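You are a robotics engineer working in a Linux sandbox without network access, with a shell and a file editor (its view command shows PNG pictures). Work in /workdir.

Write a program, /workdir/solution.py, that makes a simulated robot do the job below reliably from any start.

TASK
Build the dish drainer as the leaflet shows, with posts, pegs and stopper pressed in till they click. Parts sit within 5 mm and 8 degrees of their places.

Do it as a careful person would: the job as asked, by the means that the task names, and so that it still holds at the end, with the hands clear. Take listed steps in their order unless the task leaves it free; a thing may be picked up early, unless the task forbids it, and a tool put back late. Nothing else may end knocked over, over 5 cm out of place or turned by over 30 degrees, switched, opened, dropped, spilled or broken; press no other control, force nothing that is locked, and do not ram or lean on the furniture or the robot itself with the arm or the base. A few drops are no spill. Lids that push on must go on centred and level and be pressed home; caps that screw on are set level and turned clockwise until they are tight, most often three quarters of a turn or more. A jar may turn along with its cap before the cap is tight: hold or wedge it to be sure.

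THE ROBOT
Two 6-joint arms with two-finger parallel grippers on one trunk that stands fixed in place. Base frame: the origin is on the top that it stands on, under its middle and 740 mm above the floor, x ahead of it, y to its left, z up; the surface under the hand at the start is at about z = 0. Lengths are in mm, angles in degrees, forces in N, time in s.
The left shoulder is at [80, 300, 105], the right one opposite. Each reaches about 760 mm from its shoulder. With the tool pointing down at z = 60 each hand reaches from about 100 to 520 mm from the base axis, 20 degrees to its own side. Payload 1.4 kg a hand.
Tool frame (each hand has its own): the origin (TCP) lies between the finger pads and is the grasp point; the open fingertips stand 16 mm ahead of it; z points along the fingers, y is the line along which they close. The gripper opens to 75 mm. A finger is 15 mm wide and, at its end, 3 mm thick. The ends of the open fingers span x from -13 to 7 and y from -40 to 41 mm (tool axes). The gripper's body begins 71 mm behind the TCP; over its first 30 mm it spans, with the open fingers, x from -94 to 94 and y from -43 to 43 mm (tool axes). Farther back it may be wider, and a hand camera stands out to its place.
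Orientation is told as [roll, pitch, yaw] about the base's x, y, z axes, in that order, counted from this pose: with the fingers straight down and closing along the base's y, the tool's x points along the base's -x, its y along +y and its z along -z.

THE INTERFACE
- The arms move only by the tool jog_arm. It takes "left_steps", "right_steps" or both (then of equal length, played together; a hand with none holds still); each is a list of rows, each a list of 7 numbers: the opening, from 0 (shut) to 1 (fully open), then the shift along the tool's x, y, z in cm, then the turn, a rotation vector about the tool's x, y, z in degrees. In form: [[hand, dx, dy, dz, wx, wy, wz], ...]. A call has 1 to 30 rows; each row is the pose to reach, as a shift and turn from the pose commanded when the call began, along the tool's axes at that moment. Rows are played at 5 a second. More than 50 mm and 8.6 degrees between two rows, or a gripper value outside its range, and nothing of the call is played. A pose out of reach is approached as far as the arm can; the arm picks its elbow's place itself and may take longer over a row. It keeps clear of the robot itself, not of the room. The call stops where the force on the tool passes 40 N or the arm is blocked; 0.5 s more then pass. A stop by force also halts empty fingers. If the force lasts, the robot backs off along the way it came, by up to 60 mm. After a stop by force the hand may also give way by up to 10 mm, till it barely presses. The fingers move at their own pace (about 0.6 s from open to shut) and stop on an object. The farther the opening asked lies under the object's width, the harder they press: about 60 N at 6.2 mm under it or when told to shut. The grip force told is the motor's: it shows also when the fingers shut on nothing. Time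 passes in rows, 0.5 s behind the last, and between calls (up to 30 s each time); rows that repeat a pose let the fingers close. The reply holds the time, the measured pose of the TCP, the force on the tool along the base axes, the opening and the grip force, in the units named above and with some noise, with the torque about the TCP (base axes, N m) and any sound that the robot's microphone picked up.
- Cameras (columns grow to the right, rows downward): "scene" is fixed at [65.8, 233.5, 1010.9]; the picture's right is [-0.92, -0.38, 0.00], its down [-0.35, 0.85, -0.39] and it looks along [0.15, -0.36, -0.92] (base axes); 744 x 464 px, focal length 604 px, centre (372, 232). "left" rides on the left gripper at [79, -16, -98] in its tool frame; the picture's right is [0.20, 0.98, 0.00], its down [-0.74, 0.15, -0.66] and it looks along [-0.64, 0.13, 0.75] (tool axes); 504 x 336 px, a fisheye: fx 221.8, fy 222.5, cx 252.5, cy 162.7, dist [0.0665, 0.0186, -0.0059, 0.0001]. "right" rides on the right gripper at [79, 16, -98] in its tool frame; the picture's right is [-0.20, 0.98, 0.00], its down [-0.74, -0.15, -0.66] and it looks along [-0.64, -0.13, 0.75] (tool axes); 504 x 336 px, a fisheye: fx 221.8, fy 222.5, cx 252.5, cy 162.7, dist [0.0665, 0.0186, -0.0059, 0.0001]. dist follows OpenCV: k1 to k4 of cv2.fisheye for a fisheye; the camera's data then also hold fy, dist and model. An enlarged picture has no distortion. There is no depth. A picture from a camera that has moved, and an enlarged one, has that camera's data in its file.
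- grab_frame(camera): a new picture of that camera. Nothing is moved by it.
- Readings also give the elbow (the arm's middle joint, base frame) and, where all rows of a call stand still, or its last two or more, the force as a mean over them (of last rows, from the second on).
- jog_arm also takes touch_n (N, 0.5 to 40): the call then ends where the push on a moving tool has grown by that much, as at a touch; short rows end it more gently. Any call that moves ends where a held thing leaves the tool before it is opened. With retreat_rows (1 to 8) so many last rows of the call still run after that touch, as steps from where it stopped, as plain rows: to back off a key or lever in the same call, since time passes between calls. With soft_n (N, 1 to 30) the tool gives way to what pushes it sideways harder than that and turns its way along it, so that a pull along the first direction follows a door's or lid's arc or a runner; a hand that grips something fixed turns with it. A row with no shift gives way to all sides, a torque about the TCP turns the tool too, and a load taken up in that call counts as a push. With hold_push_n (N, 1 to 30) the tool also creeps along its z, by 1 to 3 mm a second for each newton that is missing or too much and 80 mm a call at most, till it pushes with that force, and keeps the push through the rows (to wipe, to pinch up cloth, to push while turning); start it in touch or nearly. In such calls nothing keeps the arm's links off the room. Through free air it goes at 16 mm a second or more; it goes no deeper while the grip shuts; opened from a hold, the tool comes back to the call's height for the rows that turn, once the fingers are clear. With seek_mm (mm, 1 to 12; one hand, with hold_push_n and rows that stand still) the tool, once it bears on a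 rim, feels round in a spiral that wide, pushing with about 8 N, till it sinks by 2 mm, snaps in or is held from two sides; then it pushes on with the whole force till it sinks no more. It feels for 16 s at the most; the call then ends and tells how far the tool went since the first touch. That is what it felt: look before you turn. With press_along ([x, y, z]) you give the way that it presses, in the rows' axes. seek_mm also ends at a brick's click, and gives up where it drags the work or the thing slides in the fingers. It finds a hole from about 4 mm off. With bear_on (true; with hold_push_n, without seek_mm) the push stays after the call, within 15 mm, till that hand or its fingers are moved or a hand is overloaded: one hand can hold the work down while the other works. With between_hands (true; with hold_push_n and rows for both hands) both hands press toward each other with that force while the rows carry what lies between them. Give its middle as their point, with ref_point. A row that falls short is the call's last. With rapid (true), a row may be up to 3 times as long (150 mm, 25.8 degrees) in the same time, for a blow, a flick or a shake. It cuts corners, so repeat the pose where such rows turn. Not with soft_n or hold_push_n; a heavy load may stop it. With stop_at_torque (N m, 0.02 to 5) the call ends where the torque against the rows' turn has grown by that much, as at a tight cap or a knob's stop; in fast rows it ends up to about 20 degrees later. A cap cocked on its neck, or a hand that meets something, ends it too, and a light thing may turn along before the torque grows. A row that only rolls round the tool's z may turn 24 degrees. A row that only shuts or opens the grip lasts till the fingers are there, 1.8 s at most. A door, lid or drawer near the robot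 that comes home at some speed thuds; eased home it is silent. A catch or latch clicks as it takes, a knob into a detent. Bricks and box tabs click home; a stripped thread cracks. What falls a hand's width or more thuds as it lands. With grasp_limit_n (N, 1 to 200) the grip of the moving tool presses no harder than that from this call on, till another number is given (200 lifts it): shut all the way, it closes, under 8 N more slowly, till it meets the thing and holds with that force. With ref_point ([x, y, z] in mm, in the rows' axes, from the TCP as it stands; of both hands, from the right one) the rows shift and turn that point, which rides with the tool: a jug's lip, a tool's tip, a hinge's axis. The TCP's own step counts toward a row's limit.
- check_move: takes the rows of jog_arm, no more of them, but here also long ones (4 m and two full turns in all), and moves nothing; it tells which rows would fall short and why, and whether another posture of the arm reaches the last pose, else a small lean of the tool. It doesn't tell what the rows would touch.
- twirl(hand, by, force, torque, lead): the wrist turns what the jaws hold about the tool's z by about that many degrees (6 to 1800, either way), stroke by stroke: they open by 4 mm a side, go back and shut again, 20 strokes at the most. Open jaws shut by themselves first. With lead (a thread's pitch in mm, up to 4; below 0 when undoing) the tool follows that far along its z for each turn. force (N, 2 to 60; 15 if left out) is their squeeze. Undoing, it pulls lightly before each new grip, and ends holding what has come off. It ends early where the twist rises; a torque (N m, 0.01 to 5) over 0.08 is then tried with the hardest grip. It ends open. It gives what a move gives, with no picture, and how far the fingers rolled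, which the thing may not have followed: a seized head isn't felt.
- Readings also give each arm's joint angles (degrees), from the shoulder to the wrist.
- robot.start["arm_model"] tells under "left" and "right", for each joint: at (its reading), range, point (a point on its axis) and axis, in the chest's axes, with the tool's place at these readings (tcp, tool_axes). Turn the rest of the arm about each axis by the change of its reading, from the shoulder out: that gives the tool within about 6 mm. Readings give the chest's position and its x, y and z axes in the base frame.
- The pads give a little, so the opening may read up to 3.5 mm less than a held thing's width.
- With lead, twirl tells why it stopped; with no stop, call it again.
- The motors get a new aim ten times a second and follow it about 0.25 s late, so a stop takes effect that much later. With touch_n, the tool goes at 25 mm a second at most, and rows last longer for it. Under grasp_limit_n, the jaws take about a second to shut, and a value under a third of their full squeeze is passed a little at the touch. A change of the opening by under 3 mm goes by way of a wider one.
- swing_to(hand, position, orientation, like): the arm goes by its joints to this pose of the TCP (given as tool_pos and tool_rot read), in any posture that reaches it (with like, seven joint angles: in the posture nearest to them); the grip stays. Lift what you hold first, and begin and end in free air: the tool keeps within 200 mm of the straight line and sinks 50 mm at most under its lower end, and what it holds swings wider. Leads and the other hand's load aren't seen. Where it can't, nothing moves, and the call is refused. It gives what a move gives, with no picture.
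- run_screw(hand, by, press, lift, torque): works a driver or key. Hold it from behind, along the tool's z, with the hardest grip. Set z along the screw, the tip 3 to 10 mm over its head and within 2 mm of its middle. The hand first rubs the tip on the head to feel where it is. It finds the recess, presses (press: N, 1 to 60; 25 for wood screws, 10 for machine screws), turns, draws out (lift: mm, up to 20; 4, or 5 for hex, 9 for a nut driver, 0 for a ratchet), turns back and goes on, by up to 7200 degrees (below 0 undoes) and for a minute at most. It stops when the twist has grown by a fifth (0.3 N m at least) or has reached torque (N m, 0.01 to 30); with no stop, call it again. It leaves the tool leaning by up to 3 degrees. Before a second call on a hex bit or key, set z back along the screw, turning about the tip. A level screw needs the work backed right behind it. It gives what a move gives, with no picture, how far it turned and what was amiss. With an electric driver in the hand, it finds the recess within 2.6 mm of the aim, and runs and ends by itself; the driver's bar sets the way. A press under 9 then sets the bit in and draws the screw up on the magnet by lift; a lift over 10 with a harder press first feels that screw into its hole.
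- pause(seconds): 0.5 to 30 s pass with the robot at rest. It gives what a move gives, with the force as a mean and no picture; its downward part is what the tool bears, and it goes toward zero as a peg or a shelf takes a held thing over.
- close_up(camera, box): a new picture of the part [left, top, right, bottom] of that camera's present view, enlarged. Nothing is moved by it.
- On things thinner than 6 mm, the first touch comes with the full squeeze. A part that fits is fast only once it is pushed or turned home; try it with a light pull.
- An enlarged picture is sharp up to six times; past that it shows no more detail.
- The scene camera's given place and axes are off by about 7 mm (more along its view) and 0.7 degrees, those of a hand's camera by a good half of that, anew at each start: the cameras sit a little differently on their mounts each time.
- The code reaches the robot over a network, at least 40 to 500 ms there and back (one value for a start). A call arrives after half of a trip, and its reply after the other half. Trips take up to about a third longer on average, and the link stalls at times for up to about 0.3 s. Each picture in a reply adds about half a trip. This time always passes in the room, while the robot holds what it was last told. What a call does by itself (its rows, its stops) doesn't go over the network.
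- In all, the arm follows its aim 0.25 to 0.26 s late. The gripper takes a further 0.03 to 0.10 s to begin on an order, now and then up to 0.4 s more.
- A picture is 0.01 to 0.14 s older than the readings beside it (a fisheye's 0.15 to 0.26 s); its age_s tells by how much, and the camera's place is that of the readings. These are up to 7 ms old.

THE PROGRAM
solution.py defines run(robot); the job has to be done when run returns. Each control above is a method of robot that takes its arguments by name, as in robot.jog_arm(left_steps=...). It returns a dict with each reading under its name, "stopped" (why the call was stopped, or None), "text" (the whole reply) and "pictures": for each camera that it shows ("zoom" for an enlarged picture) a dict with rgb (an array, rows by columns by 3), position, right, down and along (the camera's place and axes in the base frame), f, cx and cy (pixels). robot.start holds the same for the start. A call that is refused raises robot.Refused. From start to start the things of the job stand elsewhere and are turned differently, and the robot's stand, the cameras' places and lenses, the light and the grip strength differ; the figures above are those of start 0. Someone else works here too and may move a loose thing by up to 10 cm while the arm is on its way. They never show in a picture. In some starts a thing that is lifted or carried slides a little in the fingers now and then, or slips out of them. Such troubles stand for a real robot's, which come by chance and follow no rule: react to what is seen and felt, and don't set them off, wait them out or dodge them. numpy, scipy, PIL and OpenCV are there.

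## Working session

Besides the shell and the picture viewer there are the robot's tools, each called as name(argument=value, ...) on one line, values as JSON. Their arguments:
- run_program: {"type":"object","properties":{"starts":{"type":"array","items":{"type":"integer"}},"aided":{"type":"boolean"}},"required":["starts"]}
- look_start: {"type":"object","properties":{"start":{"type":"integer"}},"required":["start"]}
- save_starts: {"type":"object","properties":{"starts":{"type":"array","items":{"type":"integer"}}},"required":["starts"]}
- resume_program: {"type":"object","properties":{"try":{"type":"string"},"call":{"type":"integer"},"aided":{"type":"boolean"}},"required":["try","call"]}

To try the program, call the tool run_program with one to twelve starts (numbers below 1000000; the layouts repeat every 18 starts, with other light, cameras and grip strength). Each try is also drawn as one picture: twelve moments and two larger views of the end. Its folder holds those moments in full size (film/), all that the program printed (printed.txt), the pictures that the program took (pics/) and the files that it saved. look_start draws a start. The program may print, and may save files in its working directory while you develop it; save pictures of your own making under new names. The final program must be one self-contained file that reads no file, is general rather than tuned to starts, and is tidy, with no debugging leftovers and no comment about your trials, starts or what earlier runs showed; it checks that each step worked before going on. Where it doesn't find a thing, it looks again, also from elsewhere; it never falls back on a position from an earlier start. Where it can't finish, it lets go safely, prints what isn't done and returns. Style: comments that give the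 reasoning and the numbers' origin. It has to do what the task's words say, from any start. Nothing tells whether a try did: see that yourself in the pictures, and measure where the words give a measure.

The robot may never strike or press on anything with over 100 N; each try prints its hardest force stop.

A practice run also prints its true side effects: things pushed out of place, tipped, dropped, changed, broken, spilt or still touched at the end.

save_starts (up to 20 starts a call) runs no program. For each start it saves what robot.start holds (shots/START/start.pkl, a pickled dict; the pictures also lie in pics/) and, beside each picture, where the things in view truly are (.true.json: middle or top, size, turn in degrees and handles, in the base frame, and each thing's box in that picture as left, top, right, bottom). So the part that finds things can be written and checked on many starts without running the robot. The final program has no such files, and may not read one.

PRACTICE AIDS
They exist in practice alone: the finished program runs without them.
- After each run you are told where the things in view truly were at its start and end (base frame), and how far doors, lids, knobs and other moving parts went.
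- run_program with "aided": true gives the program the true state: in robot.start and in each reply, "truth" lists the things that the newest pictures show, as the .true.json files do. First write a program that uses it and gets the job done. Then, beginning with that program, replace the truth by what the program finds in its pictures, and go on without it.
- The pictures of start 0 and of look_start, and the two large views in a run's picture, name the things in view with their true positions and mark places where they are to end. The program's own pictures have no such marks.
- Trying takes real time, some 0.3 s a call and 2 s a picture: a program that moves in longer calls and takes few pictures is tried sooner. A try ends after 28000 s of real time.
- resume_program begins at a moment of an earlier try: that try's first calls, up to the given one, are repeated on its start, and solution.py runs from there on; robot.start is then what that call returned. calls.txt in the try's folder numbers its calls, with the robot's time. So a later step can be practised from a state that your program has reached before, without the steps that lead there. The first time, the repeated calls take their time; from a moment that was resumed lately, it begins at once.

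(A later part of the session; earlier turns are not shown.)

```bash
        ok = ok[(aside - balls[:, 3:] > 6 + 0.08 * along).all(0)]
    ok = ok[np.argsort(cost[ok])[:150]]
    if len(ok):
        ok = ok[room.gaps(q[ok], 75).min(1) > 35]
    return (float(cost[ok[0]]), q[ok[0]]) if len(ok) else None


def arm_gap(a, qa, b, qb):
    """The least gap between arm a in each of its postures and arm b in any of its own."""
    return np.array([ball_gap(A, b.bulk(qb).reshape(-1, 4)) for A in a.bulk(qa)])


def parking(world, arm, heading=None, other=None, postures=None):
    """A high, drawn-in posture near that heading which leaves the other arm room for its postures."""
    q = np.radians([[h, shoulder, elbow, 92, 0, 0] for h in range(-90, 91, 10) for shoulder, elbow in ((-24, 106), (-10, 90))])
    want = 0.5 * (arm.q[0] + 0.3 * arm.side) if heading is None else math.radians(heading)
    gaps = Room(world, arm, other_arm=False).gaps(q, 75, arm.load()).min(1)
    cost = np.abs(q[:, 0] - want) + 10 * soft(gaps, 35, 0) ** 2
    if other:
        cost += 10 * soft(arm_gap(arm, q, other, postures), 120, 0) ** 2
    return q[cost.argmin()]
''')

# ---- hand
between('h_hand.py',"        self.reply = robot.start","    def force(",'''        self.reply, self.clicks = robot.start, 0

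    def call(self, control, **args):
        try:
            self.reply = getattr(self.robot, control)(**args)
        except self.robot.Refused as why:
            raise Trouble(str(why)) from why
        self.world.absorb(self.reply)
        self.clicks += 'snap' in self.reply['text'] or 'click' in self.reply['text']
        return self.reply

''')
sub('h_hand.py','''        """Shut fingers that have lost their part close by its width."""''','''        """Shut fingers that have lost their part close all the way."""''')
sub('h_hand.py',"self.arm.opening < max(self.grasp.width - 6, 0.6)","self.arm.opening < self.grasp.width / 4")
sub('h_hand.py',"""        except self.robot.Refused as why:
            log('  swing refused', why)  # dbg
""","""        except Trouble:  # refused; after a stop the command is the reading anyway
            log('  swing refused')  # dbg
            pass
""")
between('h_hand.py',"        if rest >= 4 and np.linalg.norm","    def straight",'''        lag = goals[-1] - arm.q
        if rest >= 4: log('   lag', np.degrees(lag), self.way * moved, 'band', np.degrees(self.band), 'bias', np.degrees(self.bias), self.force())  # dbg
        if rest >= 4 and np.abs(lag).max() > math.radians(2.5):  # friction makes for 1 degree at the most
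            raise Trouble('something holds the %s arm back' % self.name)
        if rest >= 4 and np.linalg.norm(self.force()) < 5:  # in touch, the lag tells nothing about friction
            surprise = np.clip(lag, -0.01, 0.01) * moved
            self.bias += 0.35 * surprise
            self.band = np.clip(self.band + 0.2 * self.way * surprise, 0.0005, 0.025)

''')
between('h_hand.py',"    def load(self):","    def travel",'''    def withdraw(self):
        """Gets up and away from wherever a step has failed."""
        arm = self.arm
        self.anchor()
        try:
            self.fingers(0.0 if arm.held else max(self.grip, min(arm.opening + 10, 75)))
            if arm.held or arm.pose()[2, 3] < 140:
                self.line(raised(arm.pose(), 35) if arm.held else arm.pose() @ pose((0, 0, -35)), rest=0)
        except Trouble:  # the part is gone, or the arm is at a limit; the shoulder can still lift it
            pass
        self.rise(230 if arm.held else 190)

''')
sub('h_hand.py',"self.load())","arm.load())")
between('h_hand.py',"    def push(",'    def fingers','''    def downward(self):
        """The true way down, in the axes of the rows."""
        arm = self.arm
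        lower = arm.reading_for(angles(arm.base, raised(arm.pose(), -12)), arm.way)
        return unit(self.command[:3, :3].T @ (links(arm.base, lower)[6] - arm.read)[:3, 3])

    def sink(self, depth):
        """Goes straight down and leaves the sideways aim alone, so that no joint has to turn back."""
        down = self.downward()
        poses = [self.command @ pose(d * down) for d in np.linspace(0, depth, int(abs(depth) / 4) + 2)[1:]]
        stopped = self.play(poses + poses[-1:] * 3)
        if stopped:
            raise Trouble(stopped)

    def push(self, force, rows, **options):
        """Presses straight down with that force."""
        self.play([self.command] * rows, hold_push_n=force, press_along=self.downward().tolist(), **options)

''')
E
python3 tmp/e2.py
cat > src/i_look.py <<'E'


# ---------------------------------------------------------------- looking

NUDGED = spread((1.5, 1.5, 0.1), (0.05, 0.05, 0.5))  # how far a thing shifts as it is worked on
STRAYED = spread((7, 7, 2), (0.5, 0.5, 4))           # how far round its place a picture is searched
GRIPPED = spread((0.9, 0.4, 1.1), (2.0, 0.6, 0.6))   # a part in the fingers, in the tool's axes
SLID = spread((4, 1, 5), (3, 8, 2))                  # the same, if it has slid


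def in_hand(cov, part):
    """A covariance along the tool's axes, for the part that the tool holds."""
    return moved_to(cov, inv(part.relative()))


class Lookout:
    """Takes pictures, moves the hands' cameras to good views, and keeps the belief up to date."""

    def __init__(self, robot):
        self.robot, self.world = robot, World(robot.start)
        self.hands = {name: Hand(robot, self.world, name) for name in BASES}
        self.views = 0  # seeds the choice of views, so that a second look comes from elsewhere

    def other(self, hand):
        return next(h for h in self.hands.values() if h is not hand)

    def go(self, hand, q):
        """Travels to a posture. The other arm steps out of the way, unless it holds something."""
        arm, other = hand.arm, self.other(hand)
        way = np.linspace(arm.true_angles(), q, 5)
        if not other.arm.held and arm_gap(other.arm, other.arm.true_angles()[None], arm, way)[0] < 70:
            other.travel(parking(self.world, other.arm, None, arm, way), rest=0)
        hand.travel(q)

    def look(self, camera):
        pic = self.robot.grab_frame(camera=camera)['pictures'][camera]
        arm = self.world.arms.get(camera)
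        if arm:  # the arm may have crept on since its last reading
            arm.absorb(View.placed(pic) @ inv(arm.camera.local))
        shot = Shot(self.world, camera, pic)
        keep(self, shot, pic)  # dbg
        return shot

    def zoom(self, shot, point, size):
        """A close-up of a picture just taken, which shows `size` mm round that point."""
        half = max(size * shot.view.f[0] / np.linalg.norm(point - shot.pose()[:3, 3]), 35)
        middle = np.clip(shot.pixels(point), half, [shot.view.w - half, shot.view.h - half])
        box = [int(v) for v in np.r_[middle - half, middle + half]]
        pic = self.robot.close_up(camera=shot.name, box=box)['pictures']['zoom']
        close = Shot(self.world, shot.name, pic, shot)
        keep(self, close, pic)  # dbg
        return close

    def view(self, point, distance=380.0, hands=None, unlike=None):
        """A picture of that point from whichever free hand gets the better view; None if neither gets there."""
        self.views += 1
        options = [(vantage(self.world, hand.arm, point, self.views, distance, unlike), hand)
                   for hand in hands or self.hands.values() if not hand.arm.held]
        for _, q, hand in sorted([(*found, hand) for found, hand in options if found], key=lambda option: option[0]):
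            try:
                self.go(hand, q)
                return self.look(hand.name)
            except Trouble:
                log(' view failed', sys.exc_info()[1])  # dbg
                continue
        return None

    def observe(self, shot, thing, wider=None, along=(), least=0.45):
        """Corrects the belief by the thing's edges; `wider` is how far it may have strayed meanwhile."""
        world = self.world
        fit = world.match(shot, thing, along=along)
        if wider is not None and (fit.share < 0.75 or thing.kind in RAILS):
            other = world.match(shot, thing, wider, along)
            # A rail that has shifted lengthwise still matches in all but its ends.
            needed = 0.05 if thing.kind in RAILS else 0.12
            if other.share > max(fit.share + needed, least) and other.count > fit.count + 3:
                log('  WIDER', thing.kind, round(fit.share, 2), fit.count)  # dbg
                thing.loosen(wider)
                fit = other
        before = inv(shot.pose()) @ thing.pose()  # dbg
        if fit.shows(least):
            world.accept(shot, thing, fit)
        log('  see', shot.name, thing.kind, round(fit.share, 2), fit.count, twist(before, fit.T) * [1, 1, 1, 57, 57, 57], thing.pose()[:3, 3], fit.shows(least))  # dbg
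        return fit

    def observe_loose(self, shot, thing, least=0.45):
        """The same for a thing on the table, with what stands in it."""
        wider = level(TUMBLED if thing.astray else STRAYED, thing.pose())
        return self.observe(shot, thing, wider, self.world.standing_in(thing), least)

    def in_sight(self, shot, thing):
        corners = np.vstack(thing.shape.pieces)
        return shot.shows(apply(thing.pose(), np.vstack([corners, (corners + corners.mean(0)) / 2]))).mean()

    def landmarks(self, shot, least):
        """The things on the table of which the picture should show that share."""
        return [t for t in self.world.loose() if t.known and t is not self.world.leaflet and self.in_sight(shot, t) > least]

    def correct(self, shot):
        """Corrects the camera's arm, and the things, by all that is in sight."""
        for thing in self.landmarks(shot, 0.4):
            self.observe(shot, thing, along=self.world.standing_in(thing), least=0.5)

    def review(self, shot, but=(), reach=2000.0):
        """Notices which of the things within reach of the camera have been moved."""
        for thing in self.landmarks(shot, 0.6):
            if thing not in but and gap(thing.pose(), shot.pose())[0] < reach:
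                fit = self.world.match(shot, thing, along=self.world.standing_in(thing))
                if fit.share < 0.6: log('  review', shot.name, thing.kind, round(fit.share, 2), fit.total)  # dbg
                if fit.share < 0.45 and self.observe_loose(shot, thing, 0.6).denies():
                    log('  LOST', thing.kind)  # dbg
                    thing.lose()

    def missing(self):
        return [t for t in self.world.loose() if not t.known]

    def take_stock(self, shot):
        """Corrects the known things by this picture, and looks for the others in it."""
        world, failed = self.world, set()
        self.correct(shot)
        find_jars(world, shot)
        for thing in self.missing():
            # The leaflet is found by the tray, and its pictures could pass for the smaller parts.
            needs = {'leaflet': world.tray, 'stopper': world.leaflet, 'short rail': world.leaflet}.get(thing.kind)
            if needs not in self.missing() and thing.kind not in failed and not search(world, shot, thing):
                failed.add(thing.kind)
        show(self, shot)  # dbg

    def overview(self, scene=None):
        """A scene picture of the whole table: the arms step aside twice."""
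        for headings in ((40, 70), (-10, -50)):
            for hand, heading in zip(self.hands.values(), headings):
                hand.travel(parking(self.world, hand.arm, heading), rest=0)
            shot = self.look('scene')
            scene = shot.fill_from(scene) if scene else shot
        return scene

    def least_seen(self, sought, doubt):
        """The middle of the piece of table where the sought thing most likely is, given what was seen of each."""
        world, x, y = self.world, GRID[..., 0], GRID[..., 1]
        free = (x > -40) & (x < 560) & (y > (world.wall or -700) + 10) & (y < min([jar[1] for jar in world.jars] + [380]))
        likely = 0.02 + (sought.last is not None and np.exp(-((GRID - sought.last[:2, 3]) ** 2).sum(-1) / 150 ** 2))
        things = [] if sought.astray else world.known()  # a dropped part may lie on other things
        solids = FEET['left'] + FEET['right'] + MAST + [s for t in things for s in placed(t.kind, t.pose())]
        free[free] = solid_gaps(np.c_[GRID[free], np.full(free.sum(), 10.0), np.zeros(free.sum())], solids) > 5
        blurred = cv2.GaussianBlur(doubt * free * likely, (0, 0), 40 / CELL)
        return np.r_[GRID[np.unravel_index((blurred * free).argmax(), x.shape)], 10]

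    def look_round(self, scene):
        """Takes stock in a scene picture, then looks from above at hints, or where least was seen, till nothing is missing."""
        world, doubt, shot = self.world, np.ones(GRID.shape[:2]), scene
        for turn in range(20):
            if shot:
                strays = [t for t in self.missing() if t.astray]
                self.take_stock(shot)
                close = 1.0 if shot is scene else np.linalg.norm(GRID - shot.pose()[:2, 3], axis=-1) < 330
                doubt *= 1 - (0.6 if strays else 0.9) * close * from_above(shot, unexplained(world, shot), 10)
                for part in strays:
                    if part.known and part.parent is None:
                        self.confirm(part, shot.pose()[:3, 3])
            if turn == 8 and world.leaflet in self.missing():  # it is then kept clear of wherever it could be
                world.things.remove(world.leaflet)
            if not self.missing():
                return
            sought = max(self.missing(), key=lambda t: t.hint[0])
            if sought.hint[1] is not None and turn % 3 != 2:
                at, sought.hint = sought.hint[1], (0.0, None)
            else:
                at = self.least_seen(sought, doubt)
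            log(' look at', at, [t.kind for t in self.missing()])  # dbg
            doubt *= 1 - 0.6 * (np.linalg.norm(GRID - at[:2], axis=-1) < 70)
            shot = self.view(at, 280.0 if sought.astray else 380.0)
        lost = self.missing()
        world.things = [t for t in world.things if t not in lost or t is world.tray]
        raise Trouble('not found: ' + ', '.join(t.kind for t in lost))

    def confirm(self, part, first):
        """A second view, from another side than `first`, tells how high a stray part lies."""
        shot = self.view(apply(part.pose(), np.vstack(part.shape.pieces)).mean(0), 280.0, unlike=first)
        if shot:
            if self.observe_loose(shot, part).denies():
                part.lose()
            show(self, shot)  # dbg

    def survey(self):
        world = self.world
        for name in BASES:
            world.calibrate(Shot(world, name, self.robot.start['pictures'][name]))
        scene = Shot(world, 'scene', self.robot.start['pictures']['scene'])
        find_wall(world, scene)
        for hand in self.hands.values():  # up, before anything is known of what stands round the hands
            hand.rise(190)
        scene = self.overview(scene)
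        find_wall(world, scene)
        self.look_round(scene)
        # Each arm's errors are learnt from a safe height before it goes down.
        for name, thing in (('left', world.holder), ('right', world.tray)):
            shot = self.view(thing.pose()[:3, 3] - [30, 0, 0], hands=[self.hands[name]])
            if shot:
                self.take_stock(shot)
E
rm src/i_job.py
cat > src/j_job.py <<'E'


# ---------------------------------------------------------------- setting a part in

class Insertion:
    """Brings the part that a hand holds over its seat, aims by eye, and lowers it."""

    def __init__(self, job, hand, seat):
        self.job, self.hand, self.seat = job, hand, seat
        self.arm, self.part, self.tray = hand.arm, hand.arm.held, job.world.tray
        self.kind, self.depth = self.part.kind, DEPTH[self.part.kind]
        self.helper = None  # the other hand, once its camera watches too

    def at(self, height):
        """The tool's pose with the part that high above its seat."""
        return raised(self.tray.pose() @ self.seat, height) @ inv(self.part.relative())

    def misses(self):
        """Where each of the part's feet or holes is, seen from its place."""
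        return apply(inv(self.tray.pose() @ self.seat) @ self.part.pose(), TIPS[self.kind]) - TIPS[self.kind]

    def height(self):
        return self.misses()[:, 2].max()

    def doubt(self):
        """By how many mm the sideways misses are unsure."""
        belief, tray, part = self.job.world.belief, self.tray, self.part
        _, J = belief.slope(lambda x: inv(tray.pose(x)) @ part.pose(x), np.union1d(tray.own, part.unknowns()), belief.x)
        return max(math.sqrt(np.trace(moved_to(J @ belief.P @ J.T, pose(-tip))[:2, :2])) for tip in TIPS[self.kind])

    def watched(self):
        """The point for the second camera: the part's foot, or the end of a rail that its own camera sees worse."""
        tips = apply(self.part.pose(), TIPS[self.kind])
        own = self.arm.camera.pose()[:3, 3]
        return tips[np.linalg.norm(tips - own, axis=1).argmax()] if self.kind in RAILS else tips.mean(0)

    def hover(self):
        hand = self.hand
        hand.grasp = hand.grasp.moved(inv(self.part.relative()))
        costs, turns = rate_putting(self.job.world, self.arm, self.part, self.seat, [hand.grasp], ease=3.0)
        log(' put cost', costs)  # dbg
        if not np.isfinite(costs[0]):
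            raise Trouble('no room to set in the ' + self.kind)
        self.seat = self.seat @ turns[0]
        self.job.go(hand, angles(self.arm.base, self.at(self.depth + HOVER)))

    def measure(self, shot, load=True, close=False):
        """Measures the tray and, with `load`, the held part."""
        job, tray = self.job, self.tray
        pins = [post for post in job.world.all('post') if post.home and self.kind in RAILS]
        if job.observe(shot, tray, None if close else STRAYED, pins, 0.4).denies() and shot.arm is self.arm:
            tray.lose()
            raise Trouble('the tray has been moved')
        if load:
            job.observe(shot, self.part, in_hand(SLID, self.part), least=0.4)
        show(job, shot)  # dbg

    def measure_aside(self):
        """One camera is unsure along its line of sight; the other hand's looks across that line."""
        job, other = self.job, self.job.other(self.hand)
        if self.helper:
            shot = job.look(other.name)
        else:
            own = self.arm.camera.pose()[:3, 3]
            shot = job.view(self.watched(), 280.0, [other], own) or job.view(self.watched(), 420.0, [other], own)
        if shot:
            self.helper = other
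            self.measure(shot, self.kind in RAILS)
            self.measure(job.zoom(shot, self.watched(), 55), close=True)
        log(' aside', np.round(self.misses(), 1).tolist(), round(self.doubt(), 2), bool(shot))  # dbg

    def aim(self):
        """Comes down to 4 mm over the rim, again and again till the camera finds it well within the catch."""
        for turn in range(4):
            self.hand.approach(self.at(self.depth + HOVER), self.at(self.depth + 4))
            log(' aim ', np.round(self.misses(), 1).tolist())  # dbg
            # So near the dark hole, the part's own outline is misleading.
            self.measure(self.job.look(self.hand.name), load=False)
            log(' tips', np.round(self.misses(), 1).tolist(), round(self.doubt(), 2))  # dbg
            if np.linalg.norm(self.misses()[:, :2], axis=1).max() < (0.6 + 0.1 * turn) * CATCH[self.kind]:
                break

    def press(self, feel):
        """Pushes a plug, a hoop or a cup in; tells whether it is home."""
        hand, clicks, plugged = self.hand, self.hand.clicks, self.kind in PLUGGED

        def home():
            return hand.clicks > clicks if plugged else self.height() < 4

        def on_rim():
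            return not home() and self.height() > self.depth - 5

        hand.push(5, 11)  # lightly at first: a hard push on the rim bends the wrist aside and drags the tray
        log(' pushed', np.round(self.misses(), 1).tolist(), hand.force(), home())  # dbg
        if feel and on_rim() and self.kind != 'cup':  # a cup would twist in the fingers
            hand.push(8, 10, seek_mm=5)
            log(' sought', np.round(self.misses(), 1).tolist(), hand.force(), home())  # dbg
        for force in (20, 28, 30) if plugged else (8,):
            if not home() and not on_rim():
                hand.push(force, 5)
        return home()

    def thread(self):
        """Lowers a rail onto its two pins; tells whether both went in.

        An end that rests on its pin makes too little force to be felt, so the cameras check.
        """
        self.hand.sink(self.misses()[:, 2].mean() - (self.depth - 12))
        self.arm.set_slack([0.3, 0.3, 0.3, 1.2, 1.2, 1.0])
        self.measure(self.job.look(self.hand.name))
        if self.helper:
            self.measure(self.job.look(self.helper.name))
        misses = self.misses()
        log(' half', np.round(misses, 1).tolist(), self.hand.force())  # dbg
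        self.arm.set_slack(Arm.SLACK)
        entered = misses[:, 2].max() < self.depth - 6 and np.abs(misses[:, :2]).max() < 5
        if entered and misses[:, 2].min() > EARLY[self.kind] + 1:
            self.hand.sink(misses[:, 2].min() - EARLY[self.kind])
        return entered

    def release(self):
        job, hand, part = self.job, self.hand, self.part
        back = hand.grasp.moved(inv(part.relative())).back
        hand.let_go()
        part.put(self.tray, self.seat, CLICKED if self.kind in PLUGGED else IN_HOLE[self.kind])
        part.home = True
        if self.kind not in RAILS:
            hand.anchor()
        hand.line(self.arm.pose() @ pose((0, 0, -back)), rest=0 if self.kind in PLUGGED else 4)
        self.tray.loosen(NUDGED)
        if self.kind not in PLUGGED:  # a click is proof enough
            shot = job.look(hand.name)
            job.observe(shot, self.tray, STRAYED, least=0.4)
            job.verify(shot, part)
            show(job, shot)  # dbg

    def run(self):
        hand, part = self.hand, self.part
        self.hover()
        for attempt in range(4):
            self.tray.loosen(NUDGED)
            part.loosen(in_hand(0.3 * GRIPPED, part))
            self.measure(self.job.look(hand.name))
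            log(' tips', np.round(self.misses(), 1).tolist(), round(self.doubt(), 2))  # dbg
            if attempt or self.kind in RAILS or self.doubt() > 0.6 * CATCH[self.kind]:
                self.measure_aside()
            shift, turn = gap(hand.grasp.G, inv(part.relative()))
            if shift > 8 or turn > 6:  # it has slid, so the hand needs another posture
                self.hover()
                self.measure(self.job.look(hand.name), load=False)
            self.aim()
            home = self.thread() if self.kind in RAILS else self.press(feel=attempt > 0)
            log(' in', np.round(self.misses(), 1).tolist(), hand.force(), home)  # dbg
            if home:
                return self.release()
            hand.anchor()
            hand.line(raised(self.arm.pose(), self.depth + HOVER - min(self.misses()[:, 2].min(), self.depth - 6)))
        raise Trouble('the %s does not go in' % self.kind)


# ---------------------------------------------------------------- the job

class Job(Lookout):
    def loaded(self):
        return next((hand for hand in self.hands.values() if hand.arm.held), None)

    def verify(self, shot, part):
        if self.observe(shot, part, least=0.4).denies():
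            part.lose()
            raise Trouble('the %s is not in its seat' % part.kind)

    def sight(self, hand, part):
        """Measures a part that stands in front of the hand, and what it stands in."""
        shot, board = self.look(hand.name), part.parent
        if isinstance(board, Arm):
            self.correct(shot)
            part.loosen(spread(2.5, 1.0))  # the two arms' errors don't cancel
            self.observe(shot, part, spread(7, 4))
            show(self, shot)  # dbg
            return
        if board:
            board.loosen(NUDGED)
            if self.observe_loose(shot, board, 0.4).denies():
                board.lose()
                raise Trouble('the %s has been moved' % board.kind)
            fit = self.observe(shot, part)
        else:
            part.loosen(level(NUDGED, part.pose()))
            fit = self.observe_loose(shot, part)
        self.review(shot, [part, board], 300)
        show(self, shot)  # dbg
        if not fit.shows():
            part.lose()
        if self.missing():
            raise Trouble('not where it was: ' + ', '.join(t.kind for t in self.missing()))

    def take(self, plan):
        """Picks a part up, or takes it over from the other hand."""
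        part, grasp, arm, back = plan.part, plan.grasp, plan.arm, plan.back
        hand, giver = self.hands[arm.name], self.loaded()
        log('PLAN', part.kind, arm.name, round(plan.cost, 1), grasp.G[:3, 3], grasp.G[:3, 2], part.pose()[:3, 3], part.pose()[:3, 2], 'HANDOVER' if giver else '')  # dbg

        def at(short=0.0):
            return part.pose() @ plan.spin @ grasp.G @ pose((0, 0, -short))

        if giver:
            self.go(giver, plan.giving)
            shot = self.look(giver.name)
            self.correct(shot)
            self.observe(shot, part, in_hand(SLID, part), least=0.4)
            show(self, shot)  # dbg
        hand.grip = grasp.opening
        self.go(hand, angles(arm.base, at(back)))
        for _ in range(3):
            self.sight(hand, part)
            log(' pre', twist(arm.pose(), at(back)) * [1, 1, 1, 57, 57, 57])  # dbg
            shift, turn = gap(arm.pose(), at(back))
            if shift < 7 and turn < 3:
                break
            hand.line(at(back))
        for turn in range(3):
            hand.approach(at(back - 2), at())
            off = twist(arm.pose(), at())
            log(' at', off * [1, 1, 1, 57, 57, 57], hand.force())  # dbg
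            if np.abs(off[:3] / [2.5, 1.6, 2.0]).max() < 1 + 0.3 * turn:
                break
        lift = lift_of(part)
        hand.fingers(0.0)
        off = twist(arm.pose(), at())
        log(' shut', arm.opening, off * [1, 1, 1, 57, 57, 57], hand.force())  # dbg
        if not max(grasp.width - 5, 0.6) < arm.opening < grasp.width + 3:  # the pads give by up to 3.5 mm
            hand.fingers(max(grasp.opening, min(arm.opening + 8, 75)))
            hand.line(at(back), rest=0)
            if not giver:
                part.lose()
            raise Trouble('the fingers missed the ' + part.kind)
        # The pads centre and square what they grip; only a hoop can swing round its tube.
        held = nudged(np.eye(4), off * [1, 0, 1, part.kind == 'hoop', 1, 0]) @ inv(grasp.G)
        part.put(arm, held, moved_to(GRIPPED + 0.15 * SLID * bool(giver or part.astray), inv(held)))
        arm.held, hand.grasp = part, grasp
        if giver:
            giver.let_go()
            giver.line(giver.arm.pose() @ pose((0, 0, -giver.grasp.back - 20)), rest=0)
        else:
            hand.line(raised(arm.pose(), lift), rest=0)

    def choose(self, kind, seat, tried):
        """A plan for one of the parts of that kind: a stray one first, else the first of a row."""
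        world = self.world
        parts = [p for p in world.all(kind) if p.known and not p.home]
        loose = [p for p in parts if p.parent in (None, world.tray)]
        if world.occupant(world.tray, seat):  # it has to come out and be pressed in properly
            parts = loose = [world.occupant(world.tray, seat)]
        rows = [([p], 0, 0.0) for p in parts if p not in loose]
        for group, handovers, ease in [(loose, 0, 0.0), (loose, 2, 0.0), *rows, (parts, 2, 0.0), (parts, 2, 3.0)]:
            plans = [plan_picking(world, p, seat, handovers, ease, tried) for p in group]
            if any(plans):
                plan = min(filter(None, plans), key=lambda option: option.cost)
                tried.append((plan.arm, plan.grasp))
                return plan
        raise Trouble('no way to take the ' + kind)

    def regrasp(self, seat):
        """Passes the held part from hand to hand till it is held so that it can be set in."""
        for _ in range(3):
            hand = self.loaded()
            arm, part = hand.arm, hand.arm.held
            held = hand.grasp.moved(inv(part.relative()))
            if np.isfinite(rate_putting(self.world, arm, part, seat, [held], ease=3.0)[0][0]):
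                return
            plan = plan_handover(self.world, arm, held, seat)
            if plan is None:
                raise Trouble('no way to hand over the ' + part.kind)
            self.take(plan)

    def unload(self):
        """Leaves the held part on an empty piece of the table."""
        hand = self.loaded()
        if hand:
            part, T = hand.arm.held, plan_unloading(self.world, hand.arm)
            if T is None:
                raise Trouble('no room to put down the ' + part.kind)
            self.go(hand, angles(hand.arm.base, raised(T, 50)))
            hand.line(T)
            hand.let_go()
            part.lose()
            hand.withdraw()

    def mount(self, kind, seat):
        """Gets a part of that kind into that seat, and starts over from what it sees whenever a step fails."""
        tried, failures = [], 0  # failures counts those with the part in the hand
        for attempt in range(7):
            try:
                if attempt:
                    for hand in self.hands.values():
                        hand.withdraw()
                if failures >= 2:
                    self.unload()
                shot = self.look('scene')
                self.review(shot)
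                show(self, shot)  # dbg
                if self.missing():
                    for hand in self.hands.values():
                        hand.rise(190)
                    self.look_round(self.overview())
                if self.loaded() and self.loaded().arm.held.kind != kind:
                    self.unload()
                    continue
                if self.world.done(seat):
                    return
                if not self.loaded():
                    self.take(self.choose(kind, seat, tried))
                self.regrasp(seat)
                return Insertion(self, self.loaded(), seat).run()
            except Trouble as why:
                print('%s: %s' % (kind, why))
                log('TROUBLE', why); mark(self, 'trouble')  # dbg
                failures = failures + 1 if self.loaded() else 0

    def inspect(self):
        """Looks from above whether the parts that sit loosely are still in their seats."""
        world = self.world
        shot = self.view(apply(world.tray.pose(), (0, 0, 50)), 340.0)
        if shot and self.observe(shot, world.tray, STRAYED, least=0.4).shows(0.4):
            for part in world.standing_in(world.tray):
                if part.kind not in PLUGGED and self.observe(shot, part, least=0.4).denies():
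                    part.lose()
            show(self, shot)  # dbg

    def open_seats(self):
        return [(kind, seat) for kind, seat in SEATS if not self.world.done(seat)]

    def build(self):
        """The leaflet's steps in their order; then once more for what the inspection finds amiss."""
        carriers = {'long rail': ['post'], 'short rail': ['post', 'long rail']}
        for _ in range(2):
            for kind, seat in self.open_seats():
                if not any(other in carriers.get(kind, []) for other, _ in self.open_seats()):
                    self.mount(kind, seat)
                    mark(self, 'done %d %s' % ([s is seat or gap(s, seat)[0] < 1 for _, s in SEATS].index(True), kind))  # dbg
            if self.world.tray.known:
                self.inspect()
            if not self.open_seats():
                break

    def finish(self):
        """Leaves the hands empty and well above the work."""
        if self.loaded():
            self.loaded().withdraw()
            self.unload()
        for hand in self.hands.values():
            hand.rise(190)


def run(robot):
    job = Job(robot)
    for step in (job.survey, job.build, job.finish):
        try:
            step()
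        except Trouble as why:
            print('Stopped:', why)
    undone = [kind for kind, _ in job.open_seats()]
    print('Not mounted: ' + ', '.join(undone) if undone else 'The dish drainer is built.')
E
python3 - <<'E'
exec(open('/workdir/tmp/ed.py').read())
s=open('/workdir/src/h_hand.py').read()
s+='''
    def let_go(self):
        self.arm.held = None
        self.fingers(self.grasp.opening)
'''
open('/workdir/src/h_hand.py','w').write(s)
sub('/workdir/tmp/harness.py',"def run(robot):","whole_job = run\ndef run(robot):")
open('/workdir/tmp/m3.py','w').write("def main(robot):\n    whole_job(robot)\n")
E
./build.sh tmp/m3.py; grep -h "lag" runs/016*/log.txt runs/017*/log.txt | python3 -c "
import sys,re,numpy as np
L=np.array([[float(x) for x in re.search(r'lag \[(.*?)\]',l).group(1).split()] for l in sys.stdin if 'lag [' in l])
print(len(L),np.sort(np.abs(L).max(1))[::-1][:40]); print(np.median(np.abs(L),0))"
```

```text
203 [3.99 3.95 3.74 3.58 3.49 2.8  2.77 2.68 2.61 2.39 2.38 2.09 1.88 1.84
 1.78 1.68 1.29 1.14 1.14 1.01 0.99 0.9  0.89 0.88 0.88 0.88 0.87 0.84
 0.83 0.83 0.81 0.8  0.73 0.73 0.7  0.7  0.68 0.68 0.67 0.66]
[0.11 0.15 0.2  0.21 0.13 0.15]
```

```bash
cd /workdir; ls; wc -l src/*; cat build.sh; cat tmp/m3.py; cat tmp/harness.py; cat tmp/pre.py
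```

```text
build.sh
pics
runs
shots
solution.py
src
start0
tmp
    97 src/a_base.py
   424 src/b_vision.py
   167 src/c_parts.py
   101 src/d_arm.py
   340 src/e_world.py
   216 src/f_find.py
   421 src/g_plan.py
   181 src/h_hand.py
   200 src/i_look.py
   363 src/j_job.py
  2510 total
#!/bin/bash
# build.sh MAIN : development build with the harness and an experiment's main()
cd /workdir; cat src/*.py tmp/harness.py "$1" > solution.py; python3 -m pyflakes solution.py 2>/dev/null | head; python3 -c "import ast;ast.parse(open('solution.py').read())"
def main(robot):
    whole_job(robot)


# ---- development harness (not in the final program)
import pickle, sys, types, os, time, io
np.set_printoptions(precision=2, suppress=True, linewidth=220)
_mod = types.ModuleType('sol'); sys.modules['sol'] = _mod
for _k, _v in list(globals().items()):
    if isinstance(_v, type) and _v.__module__ == __name__: _v.__module__ = 'sol'; setattr(_mod, _k, _v)
LOG = []; N = dict(calls=0, shots=0, t0=time.time(), f=None)
def log(*a):
    if N['f'] is None: N['f'] = open('log.txt', 'w')
    print('[%d %.0f]' % (N['calls'], time.time() - N['t0']), *a, file=N['f'], flush=True)
class P(pickle.Pickler):
    def persistent_id(self, o):
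        if isinstance(o, Spy): return 'robot'
        if isinstance(o, Shape):
            for k, v in SHAPES.items():
                if v is o: return k
class U(pickle.Unpickler):
    robot = None
    def persistent_load(self, k): return U.robot if k == 'robot' else SHAPES[k]
def dump(o, path):
    with open(path, 'wb') as f: P(f).dump(o)
def undump(path): return U(open(path, 'rb')).load()
class Spy:
    def __init__(s, robot): s.r = robot; s.start = robot.start; s.Refused = robot.Refused; s.rec = []
    def __getattr__(s, k):
        f = getattr(s.r, k)
        def g(**a):
            N['calls'] += 1; t = time.time(); r = f(**a)
            s.rec.append((N['calls'], k, a, {x: y for x, y in r.items() if x != 'pictures'}, time.time() - t))
            if k == 'jog_arm' and (len(a) > 1 or r['stopped']): log('  text', {x: y for x, y in a.items() if 'steps' not in x}, '|', brief(r['text']))
            return r
        return g
def brief(text):
    return ' / '.join(l for l in text.split('\n') if not l.startswith(('left_', 'right_', 'chest', 't:', 'left joints', 'right joints')))[:600]
def keep(job, shot, pic):
    N['shots'] += 1; shot.no = N['calls']; os.makedirs('st', exist_ok=True)
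    if KEEP: dump((job.world, shot.name, pic, shot.view.gain, shot.aim), 'st/shot%04d.pkl' % N['calls'])
def show(job, shot):
    if KEEP: cv2.imwrite('st/fit%04d.jpg' % shot.no, draw(job.world, shot, 2)[..., ::-1])
def mark(job, name):
    os.makedirs('st', exist_ok=True); log('MARK', name); dump(job, 'st/job%04d.pkl' % N['calls'])
def overlay(view,body,T,others=(),blocked=None,s=2,img=None,col=None):
    X,tan,kind=edge_points(view,body,T,others,blocked)
    if img is None: img=cv2.resize(view.rgb,None,fx=s,fy=s,interpolation=cv2.INTER_CUBIC)
    if len(X)==0: return img
    uv,n=edge_pixels(view,T,X,tan); off,p=find_edges(view,uv,n,kind,2)
    for a,o,pp in zip(uv,off,p):
        c=col or ((0,255,0) if abs(o)<0.9 and pp>0.03 else (255,0,0))
        cv2.circle(img,tuple(np.round(((a+0.5)*s-0.5)*16).astype(int)),12,c,-1,cv2.LINE_AA,4)
    return img
def draw(world,shot,s=1):
    im=cv2.resize(np.ascontiguousarray(shot.view.rgb),None,fx=s,fy=s,interpolation=cv2.INTER_CUBIC); back=inv(shot.pose())
    for t in world.known():
        T=back@t.pose()
        if T[2,3]>10: overlay(shot.view,Body(t.shape),T,world.hiding(shot,T,extent(t.shape),[t]),shot.blocked,s,im)
    for j in world.jars:
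        cv2.polylines(im,[(shot.pixels(ring(28,j[2],at=j[:2]))*s).astype(np.int32)],True,(255,255,0))
    if world.wall: cv2.polylines(im,[(shot.pixels(np.linspace([-100,world.wall,0],[650,world.wall,0],20))*s).astype(np.int32)],False,(255,255,0))
    return im
KEEP = True
whole_job = run
def run(robot):
    spy = Spy(robot); U.robot = spy
    try: main(spy)
    except Exception:
        import traceback; log(traceback.format_exc()); print(traceback.format_exc()[-600:])
    finally: pickle.dump(spy.rec, open('rec.pkl', 'wb'))
import glob
exec(''.join(open(f).read() for f in sorted(glob.glob('/workdir/src/*.py')))+open('/workdir/tmp/dev.py').read())
def truth(i):
    seen={}
    for c in ['scene','left','right']:
        for t in json.load(open(f'/workdir/shots/{i}/pics/000_{c}.true.json'))['things']: seen[(t['name'],tuple(t['centre']))]=t
    return list(seen.values())
def start(i): return pickle.load(open(f'/workdir/shots/{i}/start.pkl','rb'))
import types
_mod = types.ModuleType('sol'); sys.modules['sol'] = _mod
for _k, _v in list(globals().items()):
    if isinstance(_v, type) and _v.__module__ == __name__: _v.__module__ = 'sol'; setattr(_mod, _k, _v)
class U(pickle.Unpickler):
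    def persistent_load(self, k): return None if k == 'robot' else SHAPES[k]
def undump(path): return U(open(path, 'rb')).load()
def shot_of(run,no):
    d=glob.glob('/workdir/runs/%s*'%run)[0]
    w,name,pic,gain,aim=undump(d+'/st/shot%04d.pkl'%no)
    s=Shot(w,name,pic); 
    if np.abs(aim-np.eye(4)).max()>1e-9:
        fake=types.SimpleNamespace(view=types.SimpleNamespace(gain=gain,given=s.view.given@inv(aim))); s=Shot(w,name,pic,fake)
    s.no=no
    return w,s
def keep(*a): pass
def show(*a): pass
def mark(*a): pass
def brief(t): return t
```

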